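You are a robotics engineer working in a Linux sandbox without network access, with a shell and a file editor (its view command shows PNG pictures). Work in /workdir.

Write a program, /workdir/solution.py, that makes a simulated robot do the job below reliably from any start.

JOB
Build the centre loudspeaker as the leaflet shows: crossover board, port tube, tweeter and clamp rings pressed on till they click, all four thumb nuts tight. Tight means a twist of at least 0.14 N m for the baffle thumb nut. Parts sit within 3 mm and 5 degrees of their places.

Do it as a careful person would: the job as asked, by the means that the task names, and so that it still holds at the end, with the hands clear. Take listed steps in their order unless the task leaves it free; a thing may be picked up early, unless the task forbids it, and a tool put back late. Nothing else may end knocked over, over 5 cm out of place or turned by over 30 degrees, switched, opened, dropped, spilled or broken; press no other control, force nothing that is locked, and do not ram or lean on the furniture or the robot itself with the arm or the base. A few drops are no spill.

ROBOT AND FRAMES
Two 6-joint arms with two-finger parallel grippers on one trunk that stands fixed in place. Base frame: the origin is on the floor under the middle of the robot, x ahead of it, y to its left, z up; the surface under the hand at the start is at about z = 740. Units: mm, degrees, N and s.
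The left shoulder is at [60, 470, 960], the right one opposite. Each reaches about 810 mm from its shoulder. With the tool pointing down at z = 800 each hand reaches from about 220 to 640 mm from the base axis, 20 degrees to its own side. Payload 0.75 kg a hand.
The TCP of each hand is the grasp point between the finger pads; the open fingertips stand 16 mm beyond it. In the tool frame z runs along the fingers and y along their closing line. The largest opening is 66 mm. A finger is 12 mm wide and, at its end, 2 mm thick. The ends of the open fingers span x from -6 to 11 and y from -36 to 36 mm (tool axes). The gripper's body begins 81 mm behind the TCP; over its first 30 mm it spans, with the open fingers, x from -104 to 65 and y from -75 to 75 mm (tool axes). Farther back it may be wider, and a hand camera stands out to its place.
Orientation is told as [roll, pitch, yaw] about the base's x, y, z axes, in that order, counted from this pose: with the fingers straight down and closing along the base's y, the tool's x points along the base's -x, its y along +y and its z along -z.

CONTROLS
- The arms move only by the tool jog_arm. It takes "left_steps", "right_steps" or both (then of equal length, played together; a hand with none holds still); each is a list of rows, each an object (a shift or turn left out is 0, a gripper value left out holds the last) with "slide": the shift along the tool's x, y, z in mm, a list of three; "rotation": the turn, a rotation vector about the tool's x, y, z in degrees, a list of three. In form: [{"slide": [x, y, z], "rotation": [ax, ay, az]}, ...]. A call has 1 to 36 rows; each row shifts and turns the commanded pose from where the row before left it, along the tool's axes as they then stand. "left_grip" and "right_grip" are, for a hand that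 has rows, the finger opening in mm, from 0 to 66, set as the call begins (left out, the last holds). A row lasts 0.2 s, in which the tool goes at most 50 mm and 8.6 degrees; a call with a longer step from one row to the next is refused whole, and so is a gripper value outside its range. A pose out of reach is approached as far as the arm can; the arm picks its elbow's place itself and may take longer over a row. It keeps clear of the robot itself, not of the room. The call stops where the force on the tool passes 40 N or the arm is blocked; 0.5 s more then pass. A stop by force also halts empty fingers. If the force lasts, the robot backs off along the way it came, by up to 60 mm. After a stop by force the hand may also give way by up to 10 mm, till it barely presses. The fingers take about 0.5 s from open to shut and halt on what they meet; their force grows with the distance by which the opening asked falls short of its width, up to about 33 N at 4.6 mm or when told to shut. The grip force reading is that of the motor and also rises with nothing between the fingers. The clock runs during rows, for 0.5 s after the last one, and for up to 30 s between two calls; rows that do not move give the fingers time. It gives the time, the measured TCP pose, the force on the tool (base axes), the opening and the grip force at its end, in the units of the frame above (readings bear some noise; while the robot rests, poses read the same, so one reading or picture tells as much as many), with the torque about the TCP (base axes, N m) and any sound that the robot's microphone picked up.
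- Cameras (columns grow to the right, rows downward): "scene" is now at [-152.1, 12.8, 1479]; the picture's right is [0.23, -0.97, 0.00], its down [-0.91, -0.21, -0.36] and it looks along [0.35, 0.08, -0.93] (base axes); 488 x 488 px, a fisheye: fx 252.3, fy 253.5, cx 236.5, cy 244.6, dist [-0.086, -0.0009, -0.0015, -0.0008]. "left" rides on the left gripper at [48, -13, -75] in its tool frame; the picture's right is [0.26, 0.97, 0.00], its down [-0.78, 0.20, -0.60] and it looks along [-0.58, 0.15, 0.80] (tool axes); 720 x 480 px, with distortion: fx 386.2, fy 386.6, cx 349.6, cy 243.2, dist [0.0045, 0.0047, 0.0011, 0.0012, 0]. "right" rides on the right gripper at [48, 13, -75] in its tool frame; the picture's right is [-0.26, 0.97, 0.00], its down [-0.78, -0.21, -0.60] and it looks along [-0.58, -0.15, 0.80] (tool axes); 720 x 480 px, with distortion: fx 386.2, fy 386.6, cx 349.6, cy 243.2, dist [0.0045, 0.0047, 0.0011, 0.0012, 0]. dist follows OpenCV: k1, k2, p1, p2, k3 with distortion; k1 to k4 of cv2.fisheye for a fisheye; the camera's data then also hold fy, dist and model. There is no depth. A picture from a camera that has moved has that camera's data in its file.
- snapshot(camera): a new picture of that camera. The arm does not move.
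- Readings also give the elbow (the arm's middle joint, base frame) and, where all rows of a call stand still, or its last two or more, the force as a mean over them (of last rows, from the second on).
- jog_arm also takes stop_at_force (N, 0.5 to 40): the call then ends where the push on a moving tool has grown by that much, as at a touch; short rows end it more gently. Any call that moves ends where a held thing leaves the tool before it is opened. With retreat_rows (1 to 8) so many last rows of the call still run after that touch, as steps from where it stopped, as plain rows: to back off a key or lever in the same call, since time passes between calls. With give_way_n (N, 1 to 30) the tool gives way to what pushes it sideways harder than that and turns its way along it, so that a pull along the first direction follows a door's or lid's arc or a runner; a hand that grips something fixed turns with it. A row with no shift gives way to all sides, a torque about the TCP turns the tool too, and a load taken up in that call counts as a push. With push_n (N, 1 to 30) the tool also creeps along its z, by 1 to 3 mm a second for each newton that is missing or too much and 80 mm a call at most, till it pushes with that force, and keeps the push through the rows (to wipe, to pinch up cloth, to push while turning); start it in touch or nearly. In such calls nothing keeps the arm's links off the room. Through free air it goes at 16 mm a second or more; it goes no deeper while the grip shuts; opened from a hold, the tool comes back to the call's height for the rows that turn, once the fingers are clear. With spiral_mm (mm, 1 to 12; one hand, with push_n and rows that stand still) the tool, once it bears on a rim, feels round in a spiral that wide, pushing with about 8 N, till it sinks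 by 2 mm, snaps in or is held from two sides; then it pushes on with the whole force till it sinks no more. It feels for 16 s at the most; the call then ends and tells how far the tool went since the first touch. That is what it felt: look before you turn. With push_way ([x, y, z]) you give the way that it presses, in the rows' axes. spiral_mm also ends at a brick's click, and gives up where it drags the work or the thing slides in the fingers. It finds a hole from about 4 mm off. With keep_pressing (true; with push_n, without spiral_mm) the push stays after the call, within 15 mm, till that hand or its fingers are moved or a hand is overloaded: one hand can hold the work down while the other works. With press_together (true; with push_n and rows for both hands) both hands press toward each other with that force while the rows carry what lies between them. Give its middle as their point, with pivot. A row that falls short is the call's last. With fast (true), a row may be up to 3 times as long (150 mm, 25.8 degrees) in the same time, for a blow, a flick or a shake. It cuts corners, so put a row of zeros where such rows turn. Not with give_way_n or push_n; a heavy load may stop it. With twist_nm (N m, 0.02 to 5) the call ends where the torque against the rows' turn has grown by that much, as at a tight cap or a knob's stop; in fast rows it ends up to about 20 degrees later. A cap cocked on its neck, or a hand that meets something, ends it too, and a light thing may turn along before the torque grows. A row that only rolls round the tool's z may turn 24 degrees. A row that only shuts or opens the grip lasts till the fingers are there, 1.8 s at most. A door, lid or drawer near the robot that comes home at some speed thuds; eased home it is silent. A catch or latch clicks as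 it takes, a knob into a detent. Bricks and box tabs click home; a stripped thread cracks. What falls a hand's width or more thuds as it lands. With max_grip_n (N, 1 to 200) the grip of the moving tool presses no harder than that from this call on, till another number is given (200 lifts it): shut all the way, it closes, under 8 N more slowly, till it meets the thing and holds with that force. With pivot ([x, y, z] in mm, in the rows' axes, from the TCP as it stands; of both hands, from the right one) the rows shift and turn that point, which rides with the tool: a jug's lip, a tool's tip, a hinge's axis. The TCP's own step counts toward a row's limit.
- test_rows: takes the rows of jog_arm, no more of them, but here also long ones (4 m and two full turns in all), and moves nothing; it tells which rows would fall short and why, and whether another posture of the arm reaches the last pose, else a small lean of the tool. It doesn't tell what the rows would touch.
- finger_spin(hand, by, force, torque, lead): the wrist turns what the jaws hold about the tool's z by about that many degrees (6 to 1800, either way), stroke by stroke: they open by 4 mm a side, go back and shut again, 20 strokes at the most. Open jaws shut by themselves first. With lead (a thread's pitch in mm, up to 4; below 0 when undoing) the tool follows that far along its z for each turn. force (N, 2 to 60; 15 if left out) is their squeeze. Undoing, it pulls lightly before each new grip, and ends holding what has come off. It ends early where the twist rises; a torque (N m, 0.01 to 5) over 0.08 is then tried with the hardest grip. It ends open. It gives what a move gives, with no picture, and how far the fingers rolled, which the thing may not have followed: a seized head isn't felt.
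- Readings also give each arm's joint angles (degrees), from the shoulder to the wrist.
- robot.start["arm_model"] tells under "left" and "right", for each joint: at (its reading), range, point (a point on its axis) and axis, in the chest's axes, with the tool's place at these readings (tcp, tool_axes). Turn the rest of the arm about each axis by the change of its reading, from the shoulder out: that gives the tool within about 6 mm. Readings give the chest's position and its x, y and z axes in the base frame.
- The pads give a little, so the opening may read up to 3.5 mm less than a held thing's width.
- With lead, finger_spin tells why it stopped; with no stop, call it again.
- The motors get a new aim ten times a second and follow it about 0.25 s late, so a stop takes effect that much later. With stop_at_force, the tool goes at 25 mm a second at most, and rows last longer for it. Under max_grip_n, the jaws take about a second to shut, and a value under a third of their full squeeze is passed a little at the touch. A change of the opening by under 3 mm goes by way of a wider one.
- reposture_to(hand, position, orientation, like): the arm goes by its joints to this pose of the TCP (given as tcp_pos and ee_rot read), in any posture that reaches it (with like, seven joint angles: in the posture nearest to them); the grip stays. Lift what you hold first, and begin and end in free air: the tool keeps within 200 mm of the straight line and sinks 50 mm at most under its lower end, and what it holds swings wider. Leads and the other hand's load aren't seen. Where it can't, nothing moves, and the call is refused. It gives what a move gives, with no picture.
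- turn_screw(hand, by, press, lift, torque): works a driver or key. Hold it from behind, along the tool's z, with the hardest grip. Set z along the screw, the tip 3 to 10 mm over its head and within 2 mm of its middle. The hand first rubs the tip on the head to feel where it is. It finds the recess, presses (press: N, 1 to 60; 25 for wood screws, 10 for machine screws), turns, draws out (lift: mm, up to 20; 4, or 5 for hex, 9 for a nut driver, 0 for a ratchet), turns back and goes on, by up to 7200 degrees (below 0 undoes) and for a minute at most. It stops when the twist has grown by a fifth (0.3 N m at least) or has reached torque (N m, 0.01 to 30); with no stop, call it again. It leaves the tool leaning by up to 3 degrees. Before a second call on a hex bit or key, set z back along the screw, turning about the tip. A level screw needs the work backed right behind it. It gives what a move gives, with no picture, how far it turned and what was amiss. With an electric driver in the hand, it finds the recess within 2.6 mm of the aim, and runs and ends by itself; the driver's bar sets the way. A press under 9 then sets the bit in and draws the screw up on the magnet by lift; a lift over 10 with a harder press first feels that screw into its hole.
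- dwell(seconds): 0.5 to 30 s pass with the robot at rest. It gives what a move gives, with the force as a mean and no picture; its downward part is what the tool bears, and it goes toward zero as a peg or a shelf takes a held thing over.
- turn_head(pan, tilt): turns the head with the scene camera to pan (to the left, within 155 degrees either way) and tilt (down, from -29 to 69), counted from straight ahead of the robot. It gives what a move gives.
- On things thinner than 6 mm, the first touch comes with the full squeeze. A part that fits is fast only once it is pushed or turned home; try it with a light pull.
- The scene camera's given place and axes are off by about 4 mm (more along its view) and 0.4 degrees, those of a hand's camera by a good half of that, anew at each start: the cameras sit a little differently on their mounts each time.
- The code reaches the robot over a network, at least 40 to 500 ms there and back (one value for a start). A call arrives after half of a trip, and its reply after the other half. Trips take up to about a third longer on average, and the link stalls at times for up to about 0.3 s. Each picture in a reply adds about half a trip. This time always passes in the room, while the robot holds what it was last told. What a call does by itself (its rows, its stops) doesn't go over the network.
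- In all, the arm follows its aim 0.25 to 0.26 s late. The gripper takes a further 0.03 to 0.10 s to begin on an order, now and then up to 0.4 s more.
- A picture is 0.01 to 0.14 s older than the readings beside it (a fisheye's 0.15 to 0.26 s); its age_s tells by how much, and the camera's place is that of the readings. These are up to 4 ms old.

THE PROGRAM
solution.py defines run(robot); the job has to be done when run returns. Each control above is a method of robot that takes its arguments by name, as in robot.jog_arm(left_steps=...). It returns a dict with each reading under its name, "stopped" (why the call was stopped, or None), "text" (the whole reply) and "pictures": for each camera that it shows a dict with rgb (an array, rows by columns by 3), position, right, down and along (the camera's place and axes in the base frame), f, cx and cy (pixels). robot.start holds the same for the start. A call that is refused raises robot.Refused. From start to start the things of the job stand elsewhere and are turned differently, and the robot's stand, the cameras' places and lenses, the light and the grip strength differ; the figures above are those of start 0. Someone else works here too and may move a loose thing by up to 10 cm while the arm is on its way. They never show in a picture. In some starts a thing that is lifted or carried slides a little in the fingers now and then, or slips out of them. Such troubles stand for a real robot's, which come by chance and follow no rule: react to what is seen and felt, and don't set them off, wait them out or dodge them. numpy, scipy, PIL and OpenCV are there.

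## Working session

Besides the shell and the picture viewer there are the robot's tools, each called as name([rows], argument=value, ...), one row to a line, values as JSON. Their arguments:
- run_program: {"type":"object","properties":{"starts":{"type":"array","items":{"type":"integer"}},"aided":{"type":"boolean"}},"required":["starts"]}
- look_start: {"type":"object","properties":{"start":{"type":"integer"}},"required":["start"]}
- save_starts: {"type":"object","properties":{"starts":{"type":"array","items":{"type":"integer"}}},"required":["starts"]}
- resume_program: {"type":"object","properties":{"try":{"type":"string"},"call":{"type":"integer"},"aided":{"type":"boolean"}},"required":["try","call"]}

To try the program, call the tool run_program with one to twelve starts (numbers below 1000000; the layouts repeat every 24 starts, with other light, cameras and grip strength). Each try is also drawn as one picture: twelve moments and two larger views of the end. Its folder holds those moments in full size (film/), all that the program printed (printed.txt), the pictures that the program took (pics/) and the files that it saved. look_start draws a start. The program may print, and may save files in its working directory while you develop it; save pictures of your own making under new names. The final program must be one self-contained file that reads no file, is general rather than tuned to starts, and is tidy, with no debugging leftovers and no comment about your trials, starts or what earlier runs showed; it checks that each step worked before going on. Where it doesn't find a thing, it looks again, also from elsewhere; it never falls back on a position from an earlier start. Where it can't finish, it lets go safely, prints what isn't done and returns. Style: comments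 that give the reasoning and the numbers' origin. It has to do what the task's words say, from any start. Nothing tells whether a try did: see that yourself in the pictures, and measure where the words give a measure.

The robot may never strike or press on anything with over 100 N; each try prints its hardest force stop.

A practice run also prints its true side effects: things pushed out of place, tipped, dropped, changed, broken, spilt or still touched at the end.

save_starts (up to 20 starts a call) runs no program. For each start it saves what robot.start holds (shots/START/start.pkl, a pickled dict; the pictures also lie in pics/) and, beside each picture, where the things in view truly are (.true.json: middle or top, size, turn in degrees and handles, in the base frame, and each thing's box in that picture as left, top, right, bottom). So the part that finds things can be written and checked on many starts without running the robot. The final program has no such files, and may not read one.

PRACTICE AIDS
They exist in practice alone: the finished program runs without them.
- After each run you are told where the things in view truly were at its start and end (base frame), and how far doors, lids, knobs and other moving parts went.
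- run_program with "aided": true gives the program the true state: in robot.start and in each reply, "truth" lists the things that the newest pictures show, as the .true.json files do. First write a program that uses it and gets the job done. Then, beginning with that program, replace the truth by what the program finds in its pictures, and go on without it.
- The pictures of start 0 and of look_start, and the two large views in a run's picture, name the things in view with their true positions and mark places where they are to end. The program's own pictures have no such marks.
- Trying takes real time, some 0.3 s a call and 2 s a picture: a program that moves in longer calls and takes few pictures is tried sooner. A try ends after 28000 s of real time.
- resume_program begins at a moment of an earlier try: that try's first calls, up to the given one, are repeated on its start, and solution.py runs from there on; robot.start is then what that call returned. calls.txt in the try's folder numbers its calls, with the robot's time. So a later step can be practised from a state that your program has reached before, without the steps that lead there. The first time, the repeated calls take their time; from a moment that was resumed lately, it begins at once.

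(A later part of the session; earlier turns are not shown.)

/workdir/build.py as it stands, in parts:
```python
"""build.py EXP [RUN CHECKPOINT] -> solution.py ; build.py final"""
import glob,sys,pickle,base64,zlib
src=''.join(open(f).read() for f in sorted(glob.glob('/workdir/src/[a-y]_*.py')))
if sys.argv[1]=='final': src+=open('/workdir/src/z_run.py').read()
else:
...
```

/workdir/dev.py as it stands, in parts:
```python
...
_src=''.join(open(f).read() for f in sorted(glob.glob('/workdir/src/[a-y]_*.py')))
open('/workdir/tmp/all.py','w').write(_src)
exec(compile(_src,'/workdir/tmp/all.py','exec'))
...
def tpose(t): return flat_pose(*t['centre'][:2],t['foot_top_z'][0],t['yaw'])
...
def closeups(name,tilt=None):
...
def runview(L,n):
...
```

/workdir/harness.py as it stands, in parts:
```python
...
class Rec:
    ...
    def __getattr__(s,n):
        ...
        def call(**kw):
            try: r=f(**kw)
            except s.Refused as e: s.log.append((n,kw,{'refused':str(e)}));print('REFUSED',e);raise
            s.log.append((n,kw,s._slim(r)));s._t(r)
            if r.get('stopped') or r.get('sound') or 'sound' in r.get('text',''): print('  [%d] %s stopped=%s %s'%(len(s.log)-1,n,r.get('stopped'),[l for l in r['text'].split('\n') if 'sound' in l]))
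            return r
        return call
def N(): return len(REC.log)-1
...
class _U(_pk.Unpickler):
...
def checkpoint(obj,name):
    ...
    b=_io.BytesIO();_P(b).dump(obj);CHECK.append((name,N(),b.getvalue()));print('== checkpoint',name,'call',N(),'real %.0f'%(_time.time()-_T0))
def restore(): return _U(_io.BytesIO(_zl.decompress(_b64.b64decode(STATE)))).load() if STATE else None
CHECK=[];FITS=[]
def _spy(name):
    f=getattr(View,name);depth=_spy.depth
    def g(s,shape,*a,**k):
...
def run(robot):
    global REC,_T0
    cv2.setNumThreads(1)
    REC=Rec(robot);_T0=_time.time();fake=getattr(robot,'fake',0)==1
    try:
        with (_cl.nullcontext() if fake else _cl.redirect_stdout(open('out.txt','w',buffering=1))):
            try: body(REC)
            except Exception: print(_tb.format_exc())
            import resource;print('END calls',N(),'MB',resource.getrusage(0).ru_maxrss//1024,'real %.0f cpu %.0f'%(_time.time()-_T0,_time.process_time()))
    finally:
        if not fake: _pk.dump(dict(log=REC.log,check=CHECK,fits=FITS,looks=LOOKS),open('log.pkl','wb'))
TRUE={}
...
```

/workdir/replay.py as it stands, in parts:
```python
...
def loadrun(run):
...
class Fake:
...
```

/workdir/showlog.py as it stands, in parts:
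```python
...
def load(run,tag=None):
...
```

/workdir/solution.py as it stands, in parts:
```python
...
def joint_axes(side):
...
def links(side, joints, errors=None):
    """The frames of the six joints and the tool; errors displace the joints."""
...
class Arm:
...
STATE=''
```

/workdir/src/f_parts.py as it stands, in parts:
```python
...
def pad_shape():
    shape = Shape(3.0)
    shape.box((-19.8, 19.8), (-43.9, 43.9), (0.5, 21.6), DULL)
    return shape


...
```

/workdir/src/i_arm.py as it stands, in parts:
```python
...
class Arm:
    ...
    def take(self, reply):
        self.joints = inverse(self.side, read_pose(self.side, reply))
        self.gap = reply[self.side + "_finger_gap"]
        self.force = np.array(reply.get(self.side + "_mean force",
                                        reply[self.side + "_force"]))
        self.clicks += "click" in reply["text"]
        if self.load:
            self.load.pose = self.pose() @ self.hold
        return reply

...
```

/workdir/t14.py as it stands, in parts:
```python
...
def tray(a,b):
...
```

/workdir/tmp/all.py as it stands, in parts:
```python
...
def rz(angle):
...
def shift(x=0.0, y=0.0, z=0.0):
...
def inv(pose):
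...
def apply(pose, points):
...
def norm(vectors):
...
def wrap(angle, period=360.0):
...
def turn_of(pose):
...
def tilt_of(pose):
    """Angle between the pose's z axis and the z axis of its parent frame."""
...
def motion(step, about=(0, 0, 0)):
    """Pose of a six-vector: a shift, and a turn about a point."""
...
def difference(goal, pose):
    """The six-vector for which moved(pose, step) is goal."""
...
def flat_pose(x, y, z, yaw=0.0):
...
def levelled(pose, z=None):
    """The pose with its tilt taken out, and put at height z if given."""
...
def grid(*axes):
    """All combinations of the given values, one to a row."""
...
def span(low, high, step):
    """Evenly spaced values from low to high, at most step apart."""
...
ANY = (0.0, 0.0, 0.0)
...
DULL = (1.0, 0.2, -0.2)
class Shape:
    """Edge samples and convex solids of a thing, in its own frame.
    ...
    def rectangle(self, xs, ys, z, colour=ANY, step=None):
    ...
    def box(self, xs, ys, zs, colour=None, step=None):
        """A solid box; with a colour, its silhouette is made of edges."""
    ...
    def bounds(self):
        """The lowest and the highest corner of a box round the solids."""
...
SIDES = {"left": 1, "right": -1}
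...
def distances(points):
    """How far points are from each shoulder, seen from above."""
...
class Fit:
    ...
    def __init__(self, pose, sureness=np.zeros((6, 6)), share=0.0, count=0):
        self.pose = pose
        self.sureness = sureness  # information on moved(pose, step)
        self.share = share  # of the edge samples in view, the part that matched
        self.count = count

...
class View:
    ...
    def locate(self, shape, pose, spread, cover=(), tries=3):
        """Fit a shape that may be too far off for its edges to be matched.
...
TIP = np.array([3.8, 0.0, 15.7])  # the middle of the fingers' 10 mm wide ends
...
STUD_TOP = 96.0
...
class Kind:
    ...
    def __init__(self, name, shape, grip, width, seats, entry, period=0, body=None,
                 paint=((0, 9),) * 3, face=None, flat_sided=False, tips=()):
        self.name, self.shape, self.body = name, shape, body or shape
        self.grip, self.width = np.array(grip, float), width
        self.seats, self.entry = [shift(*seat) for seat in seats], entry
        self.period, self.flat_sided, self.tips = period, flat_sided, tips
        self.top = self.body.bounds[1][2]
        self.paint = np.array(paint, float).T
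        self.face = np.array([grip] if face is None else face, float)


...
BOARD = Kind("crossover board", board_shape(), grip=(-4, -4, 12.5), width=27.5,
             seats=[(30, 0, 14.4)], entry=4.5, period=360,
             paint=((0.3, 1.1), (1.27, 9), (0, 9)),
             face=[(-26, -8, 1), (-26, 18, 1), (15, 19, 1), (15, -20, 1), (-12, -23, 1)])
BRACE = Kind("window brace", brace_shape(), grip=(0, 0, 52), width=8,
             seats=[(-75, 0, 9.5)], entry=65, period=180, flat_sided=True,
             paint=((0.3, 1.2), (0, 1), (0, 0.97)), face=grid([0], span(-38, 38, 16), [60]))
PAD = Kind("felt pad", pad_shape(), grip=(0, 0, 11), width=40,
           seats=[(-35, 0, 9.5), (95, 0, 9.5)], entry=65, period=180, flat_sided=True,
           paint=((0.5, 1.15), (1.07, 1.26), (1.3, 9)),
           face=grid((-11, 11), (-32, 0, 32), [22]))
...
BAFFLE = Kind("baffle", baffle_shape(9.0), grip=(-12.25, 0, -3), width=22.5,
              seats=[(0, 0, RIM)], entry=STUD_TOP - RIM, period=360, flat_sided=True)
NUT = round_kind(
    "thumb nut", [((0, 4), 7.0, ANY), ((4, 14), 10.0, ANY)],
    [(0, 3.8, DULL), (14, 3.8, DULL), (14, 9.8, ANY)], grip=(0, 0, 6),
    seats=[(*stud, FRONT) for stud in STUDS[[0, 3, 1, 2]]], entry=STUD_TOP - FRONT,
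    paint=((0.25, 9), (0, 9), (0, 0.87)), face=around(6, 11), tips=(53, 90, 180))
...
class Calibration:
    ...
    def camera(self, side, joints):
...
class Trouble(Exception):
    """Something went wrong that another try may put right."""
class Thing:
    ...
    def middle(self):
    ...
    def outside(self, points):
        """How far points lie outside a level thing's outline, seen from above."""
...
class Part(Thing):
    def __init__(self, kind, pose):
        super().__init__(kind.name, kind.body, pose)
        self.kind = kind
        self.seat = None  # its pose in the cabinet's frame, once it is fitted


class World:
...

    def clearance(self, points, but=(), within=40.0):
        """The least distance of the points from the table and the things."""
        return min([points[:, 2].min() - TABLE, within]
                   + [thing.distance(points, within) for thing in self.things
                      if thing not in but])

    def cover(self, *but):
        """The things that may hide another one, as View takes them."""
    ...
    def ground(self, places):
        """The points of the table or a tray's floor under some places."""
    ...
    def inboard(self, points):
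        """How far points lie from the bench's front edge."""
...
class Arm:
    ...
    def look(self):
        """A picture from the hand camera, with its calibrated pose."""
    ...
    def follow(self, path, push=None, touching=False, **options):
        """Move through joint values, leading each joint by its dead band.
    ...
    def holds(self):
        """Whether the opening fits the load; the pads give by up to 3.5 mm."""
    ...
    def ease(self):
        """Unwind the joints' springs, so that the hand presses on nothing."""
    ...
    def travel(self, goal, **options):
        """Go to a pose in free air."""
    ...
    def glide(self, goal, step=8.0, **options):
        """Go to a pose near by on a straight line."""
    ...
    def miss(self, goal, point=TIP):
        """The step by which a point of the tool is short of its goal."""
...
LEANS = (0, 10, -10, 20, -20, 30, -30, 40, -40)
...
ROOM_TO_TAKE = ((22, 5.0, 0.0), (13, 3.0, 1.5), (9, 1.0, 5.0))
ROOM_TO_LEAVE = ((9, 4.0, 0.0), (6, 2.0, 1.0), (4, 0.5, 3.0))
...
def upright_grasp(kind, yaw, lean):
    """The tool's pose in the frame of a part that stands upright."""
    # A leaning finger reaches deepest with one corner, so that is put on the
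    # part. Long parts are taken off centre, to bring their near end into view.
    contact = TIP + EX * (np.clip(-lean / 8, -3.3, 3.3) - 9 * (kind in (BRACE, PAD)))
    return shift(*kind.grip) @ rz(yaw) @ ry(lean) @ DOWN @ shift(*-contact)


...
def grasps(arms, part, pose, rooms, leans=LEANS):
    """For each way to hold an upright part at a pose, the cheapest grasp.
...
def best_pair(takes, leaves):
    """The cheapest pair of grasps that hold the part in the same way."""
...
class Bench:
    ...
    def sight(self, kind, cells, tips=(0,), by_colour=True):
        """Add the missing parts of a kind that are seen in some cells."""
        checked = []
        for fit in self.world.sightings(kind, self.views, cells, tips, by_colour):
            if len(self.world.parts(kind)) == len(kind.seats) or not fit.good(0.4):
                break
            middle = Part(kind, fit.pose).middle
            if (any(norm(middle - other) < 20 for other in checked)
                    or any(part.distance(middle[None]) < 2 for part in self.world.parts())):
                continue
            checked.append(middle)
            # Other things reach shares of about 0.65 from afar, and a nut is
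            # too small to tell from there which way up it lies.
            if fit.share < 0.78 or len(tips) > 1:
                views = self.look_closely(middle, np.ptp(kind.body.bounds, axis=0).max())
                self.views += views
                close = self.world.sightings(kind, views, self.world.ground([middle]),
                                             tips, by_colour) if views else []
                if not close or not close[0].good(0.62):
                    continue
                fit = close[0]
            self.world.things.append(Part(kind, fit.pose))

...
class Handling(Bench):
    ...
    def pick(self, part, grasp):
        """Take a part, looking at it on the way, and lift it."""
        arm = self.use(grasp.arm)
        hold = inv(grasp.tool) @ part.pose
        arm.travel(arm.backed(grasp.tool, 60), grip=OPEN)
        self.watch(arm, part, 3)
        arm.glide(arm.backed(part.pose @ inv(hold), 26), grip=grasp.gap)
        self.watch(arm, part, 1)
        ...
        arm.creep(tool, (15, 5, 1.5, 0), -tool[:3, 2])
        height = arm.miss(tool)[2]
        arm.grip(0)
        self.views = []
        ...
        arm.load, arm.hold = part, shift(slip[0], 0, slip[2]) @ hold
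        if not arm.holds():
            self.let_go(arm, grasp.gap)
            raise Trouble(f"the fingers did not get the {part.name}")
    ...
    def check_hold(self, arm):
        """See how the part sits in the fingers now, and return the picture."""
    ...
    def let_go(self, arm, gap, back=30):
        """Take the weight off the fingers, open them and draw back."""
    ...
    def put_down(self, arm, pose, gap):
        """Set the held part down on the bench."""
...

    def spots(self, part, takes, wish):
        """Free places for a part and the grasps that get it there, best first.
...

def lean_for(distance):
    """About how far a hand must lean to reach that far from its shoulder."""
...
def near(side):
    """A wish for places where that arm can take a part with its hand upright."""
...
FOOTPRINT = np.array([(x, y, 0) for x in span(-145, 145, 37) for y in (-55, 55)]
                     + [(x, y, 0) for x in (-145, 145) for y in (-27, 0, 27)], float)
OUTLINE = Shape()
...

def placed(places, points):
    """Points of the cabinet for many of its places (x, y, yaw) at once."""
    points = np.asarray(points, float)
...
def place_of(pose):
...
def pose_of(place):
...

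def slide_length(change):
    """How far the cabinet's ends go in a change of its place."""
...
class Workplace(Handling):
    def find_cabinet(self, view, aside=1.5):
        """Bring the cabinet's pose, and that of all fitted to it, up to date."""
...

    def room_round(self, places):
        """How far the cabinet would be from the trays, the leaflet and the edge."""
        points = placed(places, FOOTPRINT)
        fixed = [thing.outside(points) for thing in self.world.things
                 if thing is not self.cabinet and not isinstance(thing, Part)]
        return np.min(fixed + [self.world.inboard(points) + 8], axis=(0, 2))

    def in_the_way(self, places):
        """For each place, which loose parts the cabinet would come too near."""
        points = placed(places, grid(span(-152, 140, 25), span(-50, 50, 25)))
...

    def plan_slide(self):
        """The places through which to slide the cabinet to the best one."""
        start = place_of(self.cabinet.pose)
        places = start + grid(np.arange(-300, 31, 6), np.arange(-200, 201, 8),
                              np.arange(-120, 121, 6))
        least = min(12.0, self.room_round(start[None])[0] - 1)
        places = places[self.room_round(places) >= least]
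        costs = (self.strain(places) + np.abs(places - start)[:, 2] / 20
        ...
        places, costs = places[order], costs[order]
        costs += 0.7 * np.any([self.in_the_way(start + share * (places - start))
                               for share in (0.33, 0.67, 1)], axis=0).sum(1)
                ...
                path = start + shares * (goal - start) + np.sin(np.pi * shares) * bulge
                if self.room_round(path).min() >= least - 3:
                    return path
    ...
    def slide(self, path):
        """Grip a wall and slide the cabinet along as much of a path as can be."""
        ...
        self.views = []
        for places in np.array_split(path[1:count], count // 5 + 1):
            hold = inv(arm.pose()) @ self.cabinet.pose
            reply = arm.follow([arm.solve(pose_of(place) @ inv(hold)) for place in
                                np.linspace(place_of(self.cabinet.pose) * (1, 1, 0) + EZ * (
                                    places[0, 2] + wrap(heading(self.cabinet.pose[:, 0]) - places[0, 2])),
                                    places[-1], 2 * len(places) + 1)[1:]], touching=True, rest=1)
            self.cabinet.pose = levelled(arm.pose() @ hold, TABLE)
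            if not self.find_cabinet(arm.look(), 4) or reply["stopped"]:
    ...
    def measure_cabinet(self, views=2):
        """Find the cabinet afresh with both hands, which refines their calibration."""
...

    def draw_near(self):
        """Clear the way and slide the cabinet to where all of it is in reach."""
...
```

View /workdir/tmp/m.png

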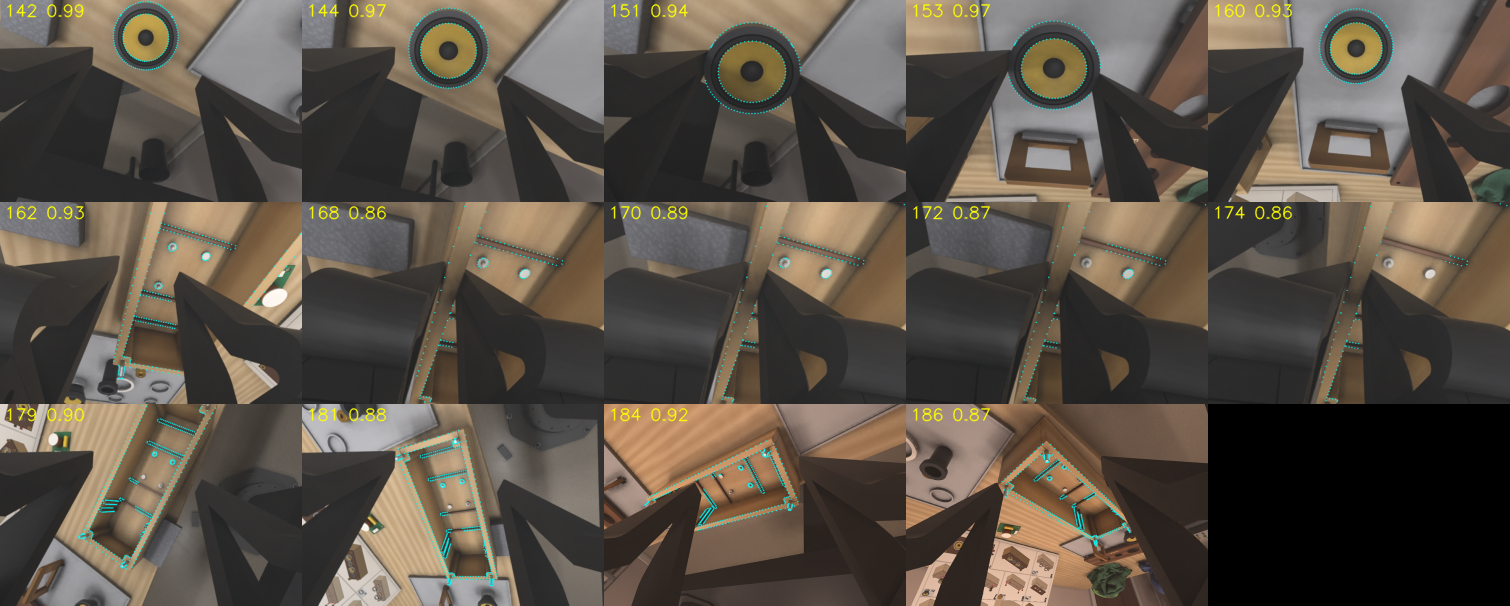

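```bash
cd /workdir; python3 - <<'EOF'
import re
p='src/m_cabinet.py';s=open(p).read()
a=s.index('def placed(');b=s.index('def slide_length')
geo=s[a:b];s=s[:a]+s[b:]
s=s.replace('''    def room_round(self, places):
        """How far the cabinet would be from the trays, the leaflet and the edge."""
        points = placed(places, FOOTPRINT)
        fixed = [thing.outside(points) for thing in self.world.things
                 if thing is not self.cabinet and not isinstance(thing, Part)]
        return np.min(fixed + [self.world.inboard(points) + 8], axis=(0, 2))
''','''    def room_round(self, places, fixed):
        """How far the cabinet would be from some things and the bench's edge."""
        points = placed(places, FOOTPRINT)
        return np.min([thing.outside(points) for thing in fixed]
                      + [self.world.inboard(points) + 8], axis=(0, 2))
''')
s=s.replace('''    def in_the_way(self, places):
        """For each place, which loose parts the cabinet would come too near."""''','''    def in_the_way(self, places, parts):
        """For each place, which of some parts the cabinet would come too near."""''')
s=s.replace('''                         for part in self.world.parts()
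                         if part.kind not in (BAFFLE, BRACE)]).T''','''                         for part in parts]).reshape(-1, len(places)).T''')
s=s.replace('''    def plan_slide(self):
        """The places through which to slide the cabinet to the best one."""
''','''    def plan_slide(self, movable):
        """The places through which to slide the cabinet to the best one."""
        fixed = [thing for thing in self.world.things if thing is not self.cabinet
                 and thing not in movable and thing.seat is None]
''')
s=s.replace("self.room_round(start[None])","self.room_round(start[None], fixed)").replace("self.room_round(places)","self.room_round(places, fixed)").replace("self.room_round(path)","self.room_round(path, fixed)")
s=s.replace("self.in_the_way(start + share * (places - start))","self.in_the_way(start + share * (places - start), movable)")
a=s.index("        for places in np.array_split(path[1:count]");b=s.index("            self.cabinet.pose = levelled(arm.pose() @ hold")
s=s[:a]+'''        for places in np.array_split(path[1:count], count // 5 + 1):
            hold = inv(arm.pose()) @ self.cabinet.pose
            reply = arm.glide(pose_of(places[-1]) @ inv(hold), 5, touching=True, rest=1)
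'''+s[b:]
a=s.index("    def draw_near")
s=s[:a]+'''    def clear_way(self, path, parts):
        """Carry parts out of the cabinet's way; returns those that stay in it."""
        waiting = list(itertools.compress(parts, self.in_the_way(path[1:], parts).any(0)))
        ghosts = [Thing("way", OUTLINE, pose_of(place)) for place in path[::-3]]
        self.world.things += ghosts
        try:
            for _ in range(2):
                for part in sorted(waiting, key=lambda part: -part.kind.size):
                    seats = placed(path[-1:], [seat[:2, 3] for seat in part.kind.seats])[0]
                    seat = seats[norm(seats - part.middle).argmin()]
                    if self.move_aside(part, near(list(SIDES)[distances(seat).argmin()])):
                        waiting.remove(part)
        finally:
            self.world.things = [thing for thing in self.world.things if thing not in ghosts]
        return waiting

    def draw_near(self):
        """Clear the way and slide the cabinet to where all of it is in reach."""
        movable = [part for part in self.world.loose() if part.kind not in (BAFFLE, BRACE)]
        while True:
            path = self.plan_slide(movable)
            if slide_length(path[-1] - path[0]) < 1:
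                return
            stuck = self.clear_way(path, movable)
            if not stuck:
                break
            movable = [part for part in movable if part not in stuck]
        for _ in range(5):
            path = path[slide_length(path - place_of(self.cabinet.pose)).argmin():]
            if len(path) < 2:
                break
            path[0] = place_of(self.cabinet.pose)
            self.slide(path)
        self.measure_cabinet()


'''
open(p,'w').write(s)
p='src/h_world.py';s=open(p).read()
s=s.replace("        self.seat = None  # its pose in the cabinet's frame, once it is fitted\n","")
s=s.replace("        self.pose = pose\n\n    @property","        self.pose = pose\n        self.seat = None  # its pose in the cabinet's frame, once it is fitted\n\n    @property")
s=s.replace('''    def clearance(self''','''    def loose(self, kind=None):
        return [part for part in self.parts(kind) if part.seat is None]

    def fitted(self, kind=None):
        return [part for part in self.parts(kind) if part.seat is not None]

    def clearance(self''')
s+=geo.replace("Points of the cabinet for many","Points of a thing for many")
open(p,'w').write(s)
p='src/f_parts.py';s=open(p).read()
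s=s.replace("        self.top = self.body.bounds[1][2]\n","        self.top = self.body.bounds[1][2]\n        self.size = np.ptp(self.body.bounds, axis=0).max()\n")
open(p,'w').write(s)
p='src/k_bench.py';s=open(p).read()
s=s.replace("np.ptp(kind.body.bounds, axis=0).max()","kind.size")
open(p,'w').write(s)
p='src/l_handling.py';s=open(p).read()
s=s.replace("        height = arm.miss(tool)[2]\n","        print('  pick', part.name, arm.side, 'lean', round(180 - tilt_of(tool)), 'gap', grasp.gap, 'miss', arm.miss(tool).round(1), N())  #DBG\n")
s=s.replace("        if not arm.holds():\n            arm.load = None","        print('  hold %.2f' % fit.share, fit.count, 'gap', arm.gap, difference(inv(tool) @ fit.pose, arm.hold).round(1), N())  #DBG\n        if not arm.holds():\n            arm.load = None")
a=s.index("    def spots(");b=s.index("def lean_for")
s=s[:a]+'''    def spots(self, part, sides, wish):
        """Free places for a part that some arms reach, the best first.

        wish gives the cost of places for what is to come after.
        """
        low, high = sorted(tray.pose[1, 3] for tray in self.world.trays)
        places = grid(span(240, 660, 10), span(low - 100, high + 100, 10),
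                      range(0, 180, 15) if part.kind.period else [0])
        points = self.world.ground(places)
        hull = cv2.convexHull(np.float32(part.shape.samples[:, :2]))[:, 0]
        hull = hull[::len(hull) // 12 + 1]
        outline = placed(places, np.vstack([hull, (hull + np.roll(hull, 1, 0)) / 2, hull / 3]))
        room = self.world.inboard(outline) - 15
        for thing in self.world.things:
            if thing in self.world.trays:
                inside = np.sign(thing.outside(points))[:, None]
                room = np.minimum(room, inside * thing.outside(outline) + 6)
                for centre, _, radii in thing.shape.cones:
                    room = np.minimum(room, 8 - radii[0] + norm(
                        apply(inv(thing.pose), outline)[..., :2] - centre))
            elif thing is not part:
                room = np.minimum(room, thing.outside(outline) - thing.shape.bounds[1][2] / 8)
        room = room.min(1)
        apart = distances(points)[[side in sides for side in SIDES]].min(0)
        cost = (lean_for(apart) / 8 + wish(points) - np.minimum(room, 30) / 12
                + norm(points - part.middle) / 200)
        tried = []
        for n in np.argsort(cost)[room[np.argsort(cost)] > 12]:
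            if all(norm(places[n] - other) > 28 for other in tried):
                tried.append(places[n])
                yield flat_pose(*points[n], places[n, 2])
            if len(tried) == 40:
                return

    def move_aside(self, part, wish):
        """Carry an upright part to a better place; False if there is no way."""
        takes = grasps(self.arms, part, part.pose, ROOM_TO_TAKE)
        arms = {grasp.arm for grasp in takes.values()}
        for pose in self.spots(part, [arm.side for arm in arms], wish) if takes else ():
            pair = best_pair(takes, grasps(arms, part, pose, ROOM_TO_LEAVE[:1]))
            if pair:
                take, leave = pair
                pose = leave.tool @ inv(take.tool) @ part.pose
                print('aside', part.name, part.middle.round(), pose[:3, 3].round())  #DBG
                self.pick(part, take)
                self.put_down(take.arm, pose, leave.gap)
                return True
        return False


'''+s[b:]
open(p,'w').write(s)
p='src/j_grasps.py';s=open(p).read()
s=s.replace('''    return shift(*kind.grip) @ rz(yaw)''','''    if kind is NUT and not lean:
        contact[0] = 1.5  # as near to the wrist's axis as the fingertips allow
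    return shift(*kind.grip) @ rz(yaw)''')
open(p,'w').write(s)
p='build.py';s=open(p).read()
s=s.replace("src+=open('/workdir/src/z_run.py').read()","src=''.join(l for l in (src+open('/workdir/src/z_run.py').read()).splitlines(True) if '#DBG' not in l)")
open(p,'w').write(s)
p='dev.py';s=open(p).read()
s=s.replace("open('/workdir/tmp/all.py','w')","N=lambda:0\nopen('/workdir/tmp/all.py','w')")
open(p,'w').write(s)
EOF
cat > src/n_job.py <<'EOF'
# ----------------------------------------------------------------------------
# Fitting the parts.
# ----------------------------------------------------------------------------


class Job(Workplace):
    def leaves(self, part, seat):
        """The grasps that can bring a part to a seat."""
        # The fingers thicken upward, so next to a wall a pad must go in aslant.
        slants = (0, 4, -4, 8, -8, 12, -12, 15, -15) if part.kind is PAD else (0,)
        found = {}
        for slant in slants:
            pose = self.cabinet.pose @ seat @ motion(
                np.r_[0, 0, abs(slant) / 3, 0, slant, 0], part.kind.grip * (0, 0, 0.3))
            found = grasps(self.arms, part, pose, ROOM_TO_LEAVE,
                           (0,) if part.kind is NUT else LEANS[:5])
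            if found:
                break
        return found

    def choose(self, kind, seat):
        """A part for a seat, and the grasps to take it and to leave it there."""
        for _ in range(3):
            parts = self.world.loose(kind)
            leaves = self.leaves(parts[0], seat)
            if not leaves:
                raise Trouble(f"no hand reaches the place of the {kind.name}")
            pairs = [(part, best_pair(grasps(self.arms, part, part.pose, ROOM_TO_TAKE), leaves))
                     for part in parts]
            pairs = [(part, *pair) for part, pair in pairs if pair]
            if pairs:
                return min(pairs, key=lambda pair: pair[1].cost + pair[2].cost)
            wish = near(min(leaves.values(), key=lambda grasp: grasp.cost).arm.side)
            if not any(self.move_aside(part, wish) for part in
                       sorted(parts, key=lambda part: wish(part.middle[None])[0])):
                break
        raise Trouble(f"no hand gets the {kind.name} to its place")

    def over(self, arm, seat, height=0.0):
        """The tool's pose that holds its load at a height over a seat."""
        return shift(z=height) @ self.cabinet.pose @ seat @ inv(arm.hold)

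    def offset(self, arm, seat):
        """The step from a seat to the load, in the cabinet's axes."""
        return difference(inv(self.cabinet.pose) @ arm.pose() @ arm.hold, seat)

    def line_up(self, arm, seat):
        """Bring the load to just over the rim of its seat, looking at both."""
        entry = arm.load.kind.entry
        for height in (20, 8):
            arm.glide(self.over(arm, seat, entry + height))
            fit = self.find_cabinet(self.check_hold(arm))
            print('  cab', fit and (round(fit.share, 2), fit.count), self.cabinet.pose[:3, 3].round(1), turn_of(self.cabinet.pose).round(1))  #DBG
        for height in (5, 3, 2.5, 2, 2):
            arm.glide(self.over(arm, seat, entry + height))
            print('  over', height, self.offset(arm, seat).round(1))  #DBG
            if height < 4 and norm(self.offset(arm, seat)[:2]) < 0.7:
                break

    def lower(self, arm, seat, height, push=0.0):
        """Let the load down to a height over its seat; returns how high it stays."""
        arm.glide(self.over(arm, seat, height), 3, push=push, rest=1)
        print('  lower', height, self.offset(arm, seat).round(1), arm.force.round(), N())  #DBG
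        return self.offset(arm, seat)[2]

    def press(self, arm, most=24.0):
        """Press straight down, ever harder, until something clicks."""
        clicks = arm.clicks
        for force in span(6, most, 6):
            reply = arm.follow([arm.joints], push=force, rest=2)
            print('  press', force, apply(inv(self.cabinet.pose) @ arm.pose(), TIP).round(1), arm.force.round(), arm.gap)  #DBG
            if arm.clicks > clicks or reply["stopped"]:
                break
        arm.ease()
        return arm.clicks > clicks

    def bring(self, kind, seat):
        part, take, leave = self.choose(kind, seat)
        arm = take.arm
        seat = inv(self.cabinet.pose) @ leave.tool @ inv(take.tool) @ part.pose
        self.pick(part, take)
        arm.travel(self.over(arm, seat, max(kind.entry + 22, STUD_TOP + 15 - seat[2, 3])))
        self.line_up(arm, seat)
        return arm, seat, leave.gap


EOF
cat >> harness.py <<'EOF'
def rel(b,name):
    T=REC.truth;c=[t for t in T if 'cabinet' in t['name']] or TRUE['speaker cabinet'][-1:]
    C=flat_pose(*c[0]['centre'][:2],740,c[0]['yaw'])@shift(6,0,0)
    print('  TRUE',name,[(apply(inv(C),t['centre']).round(1).tolist(),np.subtract(t['foot_top_z'],740).tolist(),t['tilt'],round(wrap(t['yaw']-c[0]['yaw']))) for t in T if name in t['name'] and abs(apply(inv(C),t['centre'])[1])<60 and abs(apply(inv(C),t['centre'])[0])<150])
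EOF
cat > exp5.py <<'EOF'
def body(robot):
    b=restore();b.__class__=Job
    for t in b.world.things: t.seat=None
    p=b.world.parts(BAFFLE)[0];p.pose=p.pose@shift(6.5,0,-1);p.shape=BAFFLE.body
    for kind in (BOARD,BRACE,PAD,BAFFLE):
        for seat in kind.seats:
            print(kind.name,N())
            arm,s,gap=b.bring(kind,seat);part=arm.load
            checkpoint(b,'over'+kind.name)
            h=b.lower(arm,s,max(kind.entry-10,-2))
            if h>kind.entry-5 and kind is not BOARD: print('stuck');arm.look();return
            if kind is not BOARD: b.lower(arm,s,-2)
            if kind is BOARD: b.press(arm)
            b.let_go(arm,gap,45);part.seat=levelled(s,seat[2,3]);v=arm.look();b.find_cabinet(v);rel(b,kind.name)
            f=v.locate(kind.shape,part.pose,(1.5,1.5,1.5,1,1,1),b.world.cover(part));print('  seen',f.share,f.count,difference(inv(b.cabinet.pose)@f.pose,part.seat))
            checkpoint(b,kind.name)
EOF
python3 - <<'EOF'
p='/workdir/build.py';s=open(p).read()
open(p,'w').write(s)
EOF
python3 build.py exp5.py 011_start8 near
```

```text
call 248
```

resume_program(try="011_start8", call=248, aided=true)

```text
start 8: the program ran to its end; ended at 707 s after 79 calls; force stops 0; side effects: sp felt is still touched; picture: runs/013_start8/film.png
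truly, at the start (base frame, mm): speaker cabinet middle [450.0, 70.0, 788.0], turned -90.0 degrees; window brace middle [462.0, 330.0, 778.0], turned 0.0 degrees; front baffle middle [430.0, 470.0, 762.0], turned 0.0 degrees; felt pad middle [320.0, 330.0, 757.0], turned 0.0 degrees; felt pad middle [607.0, 148.0, 751.0], turned 126.0 degrees; woofer middle [342.0, 105.0, 761.0], turned -114.0 degrees; woofer middle [612.0, -223.0, 761.0], turned -48.0 degrees; crossover board middle [536.0, 370.0, 757.0], turned -95.0 degrees; tweeter middle [336.0, -262.0, 758.0], turned -176.0 degrees; port tube middle [410.0, -208.0, 773.0], turned -171.0 degrees; clamp ring middle [605.0, -136.0, 746.0], turned 86.0 degrees; clamp ring middle [396.0, -398.0, 746.0], turned -92.0 degrees; baffle thumb nut middle [472.0, -95.0, 750.0], turned -170.0 degrees; baffle thumb nut middle [528.0, -85.0, 747.0], turned 18.0 degrees; baffle thumb nut middle [520.0, -197.0, 753.0], turned -129.0 degrees; speaker driver tray middle [420.0, -240.0, 746.0], turned -90.0 degrees
truly, at the end (base frame, mm): speaker cabinet middle [289.0, 54.0, 788.0], turned -90.0 degrees; window brace middle [288.0, 124.0, 781.0], turned 90.0 degrees; front baffle middle [430.0, 470.0, 762.0], turned 0.0 degrees; felt pad middle [292.0, 81.0, 824.0], turned 91.0 degrees; felt pad middle [607.0, 148.0, 751.0], turned 126.0 degrees; woofer middle [401.0, 300.0, 767.0], turned -113.0 degrees; woofer middle [612.0, -223.0, 761.0], turned -48.0 degrees; crossover board middle [289.0, 18.0, 765.0], turned -90.0 degrees; tweeter middle [336.0, -262.0, 758.0], turned -176.0 degrees; port tube middle [410.0, -208.0, 773.0], turned -171.0 degrees; clamp ring middle [605.0, -136.0, 746.0], turned 86.0 degrees; clamp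 ring middle [396.0, -398.0, 746.0], turned -92.0 degrees; orange plug middle [300.0, -571.0, 746.0], turned -175.0 degrees; orange plug middle [340.0, -571.0, 746.0], turned -80.0 degrees; red plug middle [374.0, -571.0, 746.0], turned -6.0 degrees; red plug middle [414.0, -571.0, 746.0], turned -144.0 degrees
```

```bash
cd /workdir; cat runs/013*/out.txt | cut -c1-220 | sed 's/  */ /g'
```

```text
crossover board 0
 pick crossover board left lean 0 gap 49.5 miss [ 1.5 0.1 2.8 -0.1 -0.4 0.1] 9
 hold 0.82 84 gap 25.5 [-0.4 0.3 0.2 -0.4 -0.4 -0.3] 12
 hold 0.77 79 gap 25.5 [-0.2 0. -0.5 -0.6 -2.1 0.3] 15
 cab (0.79, 132) [291.8 50.7 740.3] [ 0. 0. -89.7]
 hold 0.77 79 gap 25.5 [-0. 0. -0. -0.1 -0. 0. ] 17
 cab (0.74, 108) [291.9 50.8 740.2] [ 0.1 0.1 -89.6]
 over 5 [-1.4 -1. 10. -0.2 0. 0.4]
 over 3 [-1.4 0.1 7.2 0. 0.1 0.2]
 over 2.5 [-1.4 -0.1 6.1 0. 0.1 0. ]
 over 2 [-1.1 -0.1 6. 0. 0.1 0. ]
 over 2 [-1. 0. 5.9 0. 0.1 0. ]
== checkpoint overcrossover board call 22 real 31
 lower -2 [ 0.3 0.7 0.7 0.1 -0. -0.2] [-8. 18. 7.] 23
 press 6.0 [25.3 -4.6 23.4] [-9. 17. 11.] 25.5
 press 12.0 [25.3 -4.6 23.4] [-10. 17. 19.] 25.5
 press 18.0 [25.2 -4.6 23.4] [-9. 15. 23.] 25.5
 press 24.0 [24.8 -5.2 17.6] [-6. 12. 26.] 24.7
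 TRUE crossover board [([30.0, 0.0, 25.0], [14.0, 36.0], 0, 0)]
 seen 0.8553459119496856 136 [ 0.08 0.37 -0.46 0.03 -0.21 0. ]
== checkpoint crossover board call 32 real 43
window brace 32
 pick window brace left lean 0 gap 30 miss [ 0.4 -0.1 1.4 0.1 -0.2 0.1] 40
 hold 0.86 69 gap 7.0 [ 1.7 -0.7 1.7 1.1 0.5 -0. ] 43
 hold 0.82 65 gap 7.0 [ 0.2 -0.2 -0.9 -0. 0.1 -0.2] 46
 cab (0.92, 181) [292.5 50. 740.1] [ 0. -0. -89.8]
 hold 0.78 61 gap 6.9 [-0.1 -0.1 -0.7 -0.1 -0.1 0.1] 48
 cab (0.93, 166) [292.2 49.9 740.1] [ 0. -0. -89.8]
 over 5 [ 0.6 0.2 69.8 0.2 -0. 0.2]
 over 3 [-0.3 -0.3 68.1 0.1 0.1 0.2]
== checkpoint overwindow brace call 50 real 67
 lower 55 [ 0.6 -0.3 55. -0. 0.1 -0.2] [-1. -1. 4.] 51
 lower -2 [ 0.4 -0.4 -1.2 -0. -0. -0.1] [ 1. -3. 4.] 52
 TRUE window brace [([-76.0, 0.0, 41.0], [9.0, 73.0], 0, -180)]
 seen 0.8383838383838383 83 [-0.97 -0.21 -1.08 -0.19 0.55 -0.06]
== checkpoint window brace call 56 real 78
felt pad 56
 pick felt pad left lean 0 gap 62 miss [-1.1 1.5 0.4 0.2 0.4 -0.2] 64
 hold 0.99 71 gap 38.8 [ 0.7 -0.1 0.4 0. 0.5 0. ] 67
 hold 0.85 61 gap 38.8 [-0.1 0. 0.2 -0.1 -0.1 0.1] 70
 cab (0.96, 129) [292.3 49.8 740. ] [ -0. -0.1 -89.8]
 hold 0.78 52 gap 38.8 [ 2.5 0. -1.2 0.1 -2.3 -0.1] 72
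 cab (0.91, 101) [292.3 49.9 740. ] [ -0. -0.1 -89.8]
 over 5 [-2.6 -2. 68.5 -0.2 0.6 0.1]
 over 3 [-1.8 -1.6 67.7 -0.2 0.6 0.1]
 over 2.5 [-2.1 -1.1 65.9 -0.3 0.7 0.1]
 over 2 [ 1.4 -0. 67.6 0.1 -0.3 -0.1]
 over 2 [ 0.9 1.1 68.7 0.4 -0.3 0.2]
== checkpoint overfelt pad call 77 real 106
 lower 55 [ 1.5 0.5 60.9 0.5 -0.7 0.4] [ 1. -1. 12.] 78
stuck
END calls 79 MB 245 real 109 cpu 6
```

```bash
cd /workdir; python3 show.py 013_start8 5 0.46 12c 17c 32c 43c 48c 58c 67c 70c 72c 79c; python3 - <<'EOF'
from replay import loadrun
L=loadrun('013_start8')['log']
base=set(L[22][2])
for n in range(20,32):
    r=L[n][2];print(n,set(r)-base,r['text'].split('\n')[-1][:150])
EOF
```

```text
10
20 set() head pan, tilt: [0.0, 48.0]
21 set() head pan, tilt: [0.0, 48.0]
22 set() head pan, tilt: [0.0, 48.0]
23 set() head pan, tilt: [0.0, 48.0]
24 {'left_mean force', 'heard', 'right_mean force'} heard: snap
25 {'left_mean force', 'right_mean force'} head pan, tilt: [0.0, 48.0]
26 {'left_mean force', 'right_mean force'} head pan, tilt: [0.0, 48.0]
27 {'left_mean force', 'right_mean force'} head pan, tilt: [0.0, 48.0]
28 set() head pan, tilt: [0.0, 48.0]
29 set() head pan, tilt: [0.0, 48.0]
30 {'left_mean force', 'right_mean force'} head pan, tilt: [0.0, 48.0]
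31 set() head pan, tilt: [0.0, 48.0]
```

View /workdir/tmp/m.png

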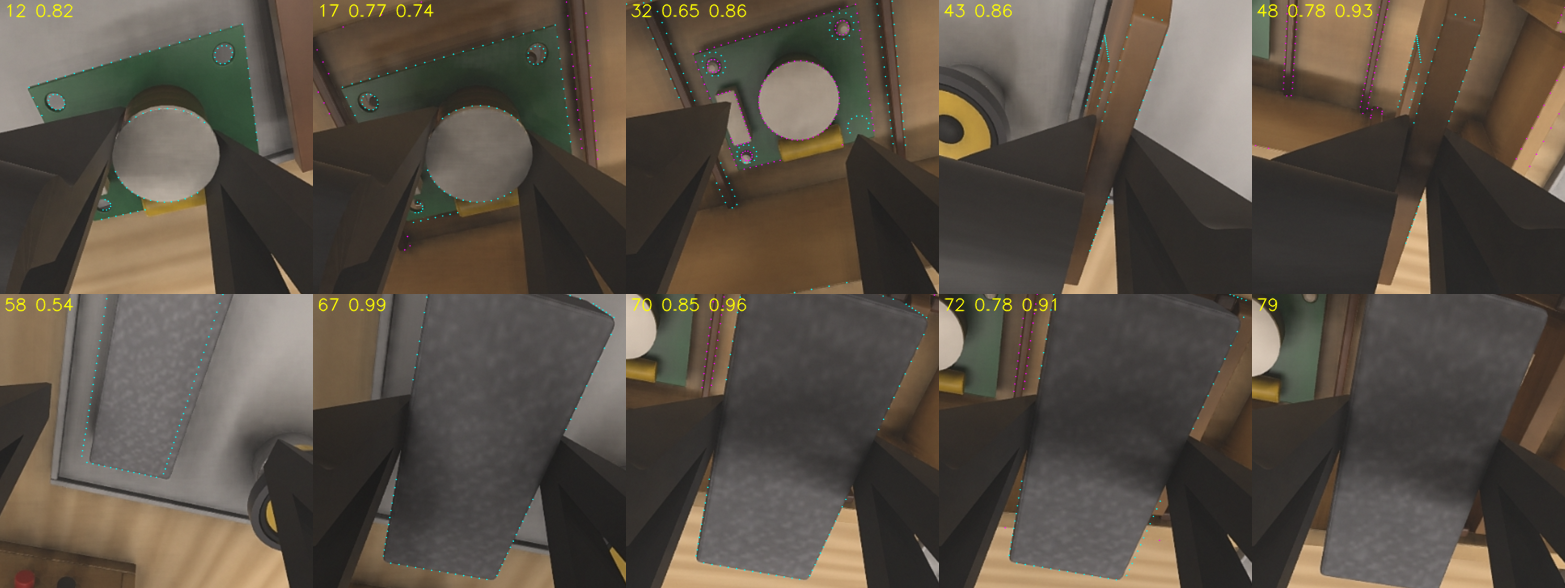

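```bash
cd /workdir; cat >> harness.py <<'EOF'
MOVES=[];_af=Arm.follow;_aj=Arm.jog
def _jog(s,aims,*a,**k):
    s._sent=aims[-1].copy() if len(aims) else None;return _aj(s,aims,*a,**k)
def _follow(s,path,*a,**k):
    m=dict(side=s.side,q0=s.joints.copy(),a0=s.aim.copy(),goal=path[-1].copy(),rows=len(path),k=k,load=s.load and s.load.name);r=_af(s,path,*a,**k)
    m.update(n=N(),sent=s._sent,q=s.joints.copy(),f=r[s.side+'_force'],m=r[s.side+'_moment']);MOVES.append(m);return r
Arm.follow=_follow;Arm.jog=_jog
EOF
sed -i 's/looks=LOOKS)/looks=LOOKS,moves=MOVES)/' harness.py; python3 build.py exp5.py 011_start8 near; cat > t30.py <<'EOF'
from replay import *
import io,contextlib
exec(open('solution.py').read())
with contextlib.redirect_stdout(io.StringIO()): run(Fake('013_start8'))
def tau(m):
    *F,T=links(m['side'],m['q']);A=np.einsum('nab,nb->na',np.array(F)[:,:3,:3],joint_axes(m['side']));w=F[4][:3,3]
    return np.array([-np.cross(A[i],w-F[i][:3,3])@m['f']/1000 if i<3 else -A[i]@m['m'] for i in range(6)])
for m in MOVES:
    if m['n'] in (*range(6,10),*range(18,23),*range(73,78)): i=[0,1,2,4];print(m['n'],m['rows'],'want',(m['goal']-m['q0'])[i],'cmd',(m['sent']-m['a0'])[i],'got',(m['q']-m['q0'])[i],'lead',(m['sent']-m['q'])[i],'tau',tau(m)[i])
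EOF
OMP_NUM_THREADS=1 python3 t30.py
```

```text
call 248
6 2 want [-0.1   1.11  0.36 -1.37] cmd [-0.07  1.08  0.4  -1.48] got [-0.09  1.06  0.57 -1.69] lead [-0.12 -0.02 -0.42  0.27] tau [-0.68  2.42  2.   -0.33]
7 2 want [-0.    1.14 -0.07 -0.92] cmd [ 0.12  1.11 -0.3  -1.12] got [ 0.05  1.   -0.03 -1.01] lead [-0.05  0.08 -0.61  0.04] tau [-0.04  2.33  1.75 -0.31]
8 1 want [-0.05  0.53 -0.   -0.34] cmd [-0.14  0.45  0.14 -0.39] got [-0.02  0.55  0.08 -0.41] lead [-0.15 -0.08 -0.54  0.02] tau [-0.4   1.98  0.17  0.22]
9 1 want [-0.03  0.16 -0.07 -0.12] cmd [ 0.05  0.16 -0.24 -0.16] got [ 0.    0.51 -0.11  0.01] lead [-0.09 -0.41 -0.63 -0.18] tau [-0.09  1.56 -2.22  0.2 ]
18 1 want [-0.37  0.41 -0.29 -0.43] cmd [-0.17  0.4  -0.16 -0.48] got [-0.44  0.16  0.1  -0.44] lead [-0.12  0.16 -1.07 -0.04] tau [-0.28  2.17 -0.74 -0.36]
19 1 want [ 0.07  0.45 -0.35 -0.24] cmd [ 0.39  0.3  -0.12 -0.24] got [ 0.02  0.33 -0.03 -0.35] lead [ 0.22  0.04 -1.    0.06] tau [ 0.48  1.64 -1.37 -0.34]
20 1 want [ 0.05  0.18 -0.31  0.05] cmd [-0.04  0.1  -0.12  0.13] got [ 0.01  0.11  0.02 -0.13] lead [ 0.15 -0.02 -1.01  0.28] tau [ 0.51  2.15 -1.17 -0.26]
21 1 want [ 0.03  0.12 -0.33  0.12] cmd [-0.02  0.08 -0.12  0.04] got [ 0.02  0.06 -0.09  0.03] lead [ 0.1  -0.02 -0.91  0.21] tau [-0.09  2.08 -1.4  -0.12]
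22 1 want [ 0.02  0.06 -0.23  0.09] cmd [-0.03  0.02 -0.09  0.03] got [-0.    0.03 -0.05  0.01] lead [ 0.06 -0.06 -0.87  0.2 ] tau [ 0.4   2.28 -1.65 -0.09]
73 1 want [-1.23  1.17 -1.4   0.97] cmd [-1.45  1.37 -2.08  1.39] got [-1.11  1.14 -0.95  1.12] lead [-0.3  -0.03 -1.13 -0.03] tau [-0.33  1.45 -2.36  0.3 ]
74 1 want [-0.11  0.21 -0.34 -0.44] cmd [-0.05  0.19 -0.07 -0.52] got [-0.04  0.27 -0.3   0.08] lead [-0.26 -0.12 -0.71 -0.57] tau [-0.21  2.19 -1.69 -0.2 ]
75 1 want [-0.07 -0.02 -0.01 -0.59] cmd [-0.03 -0.02  0.23 -0.28] got [-0.08  0.25 -0.04 -0.07] lead [-0.18 -0.36 -0.43 -0.57] tau [-0.22  2.17 -1.72 -0.29]
76 1 want [ 0.01 -0.22  0.06 -0.59] cmd [ 0.22 -2.6   0.27 -0.28] got [ 0.05 -0.3   0.05 -0.82] lead [-0.02 -2.55 -0.23  0.18] tau [ 0.03 -3.9   0.78 -0.22]
77 1 want [-0.04  0.08  0.01  0.23] cmd [-0.15  2.61 -0.16  0.26] got [-0.05 -0.19  0.09 -0.04] lead [-0.09  0.22 -0.48  0.39] tau [-0.53  2.22  1.94 -0.28]
```

```bash
cd /workdir; cat > t31.py <<'EOF'
from dev import *
def mk(top,col,step,w=19.8,l=43.9,h=21.6):
    S=Shape(3.)
    S.box((-19.8,19.8),(-43.9,43.9),(0.5,21.6),col,step)
    if top:
        S.samples=S.samples[S.samples[:,2]<21];S.rectangle((-w,w),(-l,l),h,step=2.5)
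    return S
VAR={'old':mk(0,DULL,3),'any':mk(0,ANY,3),'top+':mk(1,ANY,6),'top':mk(1,None,6),'top+D':mk(1,DULL,6),'tops':mk(1,ANY,6,19.4,43.5)}
data=[(v,tpose(t),'tray' if t['foot_top_z'][0]>743 else 'table') for v,t in closeups('pad')]
L=loadrun('013_start8')
for n in (60,67,70): data.append((runview(L,n),[f for f in L['fits'] if f[0]==n][0][4],'n%d'%n))
data.append((runview(L,58),data[-3][1],'n58'));v=runview(L,72);data.append((v,v.camera@inv(data[-3][0].camera)@data[-3][1],'n72'))
for k,S in VAR.items():
    R={}
    for v,P,tag in data:
        f=v.locate(S,P,(2.5,2.5,.7,.2,.2,3))
        if f.count>20:R.setdefault(tag,[]).append((f.share,norm((f.pose-P)[:2,3])))
    print(k,{t:(np.percentile(np.array(r)[:,0],[5,50]).round(2).tolist(),np.percentile(np.array(r)[:,1],[50,95]).round(1).tolist()) if len(r)>1 else np.round(r[0],2).tolist() for t,r in R.items()})
EOF
OMP_NUM_THREADS=1 python3 t31.py
```

```text
old {'tray': ([0.55, 0.95], [2.3, 6.0]), 'table': ([0.75, 0.93], [2.6, 3.5]), 'n60': [0.73, 0.1], 'n67': [0.99, 0.0], 'n70': [0.72, 3.42], 'n58': [0.69, 0.43], 'n72': [0.82, 0.08]}
any {'tray': ([0.7, 0.95], [3.0, 6.3]), 'table': ([0.88, 0.98], [2.7, 3.8]), 'n60': [0.94, 0.34], 'n67': [0.99, 0.0], 'n70': [0.99, 0.08], 'n58': [0.96, 0.53], 'n72': [0.9, 0.04]}
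top+ {'tray': ([0.78, 0.95], [3.5, 6.3]), 'table': ([0.92, 0.96], [2.7, 3.7]), 'n60': [0.95, 0.33], 'n67': [0.97, 0.2], 'n70': [0.97, 0.34], 'n58': [0.96, 0.45], 'n72': [0.92, 0.29]}
top {'tray': ([0.88, 0.97], [3.5, 6.2]), 'table': ([0.92, 0.95], [2.7, 3.6]), 'n60': [0.95, 0.33], 'n67': [1.0, 0.27], 'n70': [1.0, 0.36], 'n58': [0.97, 0.4], 'n72': [0.96, 0.3]}
top+D {'tray': ([0.76, 0.95], [3.5, 6.3]), 'table': ([0.92, 0.97], [2.7, 3.5]), 'n60': [0.95, 0.33], 'n67': [0.97, 0.2], 'n70': [0.93, 0.36], 'n58': [0.96, 0.45], 'n72': [0.77, 3.58]}
tops {'tray': ([0.79, 0.92], [3.4, 6.6]), 'table': ([0.73, 0.94], [2.7, 3.2]), 'n60': [0.87, 0.56], 'n67': [0.91, 0.95], 'n70': [0.92, 1.08], 'n58': [0.95, 0.27], 'n72': [0.95, 1.01]}
```

```bash
cd /workdir; python3 - <<'EOF'
p='src/f_parts.py';s=open(p).read()
s=s.replace("    shape.box((-19.8, 19.8), (-43.9, 43.9), (0.5, 21.6), DULL)\n","    shape.box((-19.8, 19.8), (-43.9, 43.9), (0.5, 21.6), ANY, 8)\n    shape.rectangle((-19.8, 19.8), (-43.9, 43.9), 21.6)\n")
open(p,'w').write(s)
p='src/i_arm.py';s=open(p).read()
s=s.replace('''self.clicks += "click" in reply["text"]''','''self.clicks += any(sound in str(reply.get("heard")) for sound in ("click", "snap"))''')
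open(p,'w').write(s)
p='src/n_job.py';s=open(p).read()
s=s.replace("span(6, most, 6)","span(4, most, 4)")
open(p,'w').write(s)
p='harness.py';s=open(p).read()
s=s.replace("""if r.get('stopped') or r.get('sound') or 'sound' in r.get('text',''): print('  [%d] %s stopped=%s %s'%(len(s.log)-1,n,r.get('stopped'),[l for l in r['text'].split('\\n') if 'sound' in l]))""","""if r.get('stopped') or r.get('heard'): print('  [%d] %s stopped=%s heard=%s'%(len(s.log)-1,n,str(r.get('stopped'))[:110],r.get('heard')))""")
s=s.replace("def restore(): return _U(_io.BytesIO(_zl.decompress(_b64.b64decode(STATE)))).load() if STATE else None","""def restore():
    b=_U(_io.BytesIO(_zl.decompress(_b64.b64decode(STATE)))).load() if STATE else None
    for p in b.world.parts() if b else (): p.shape=p.kind.body
    return b""")
open(p,'w').write(s)
EOF
cat > exp5.py <<'EOF'
def body(robot):
    b=restore()
    for kind in (PAD,BAFFLE,NUT):
        for seat in kind.seats[len(b.world.fitted(kind)):]:
            print(kind.name,N())
            arm,s,gap=b.bring(kind,seat);part=arm.load;print('slant',tilt_of(s),gap)
            checkpoint(b,'over'+kind.name)
            if kind is NUT:
                b.lower(arm,s,6);b.lower(arm,s,0);arm.look();rel(b,'nut');checkpoint(b,'onstud');return
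            h=b.lower(arm,s,max(kind.entry-10,-2))
            if h>kind.entry-6: print('stuck');arm.look();return
            b.lower(arm,s,-2)
            b.let_go(arm,gap,45);part.seat=levelled(s,seat[2,3]);v=arm.look();b.find_cabinet(v);rel(b,kind.name)
            f=v.locate(kind.shape,part.pose,(1.5,1.5,1.5,1,1,1),b.world.cover(part));print('  seen',f.share,f.count,difference(inv(b.cabinet.pose)@f.pose,part.seat))
            checkpoint(b,kind.name)
EOF
python3 build.py exp5.py 013_start8 'window brace'
```

```text
call 56
```

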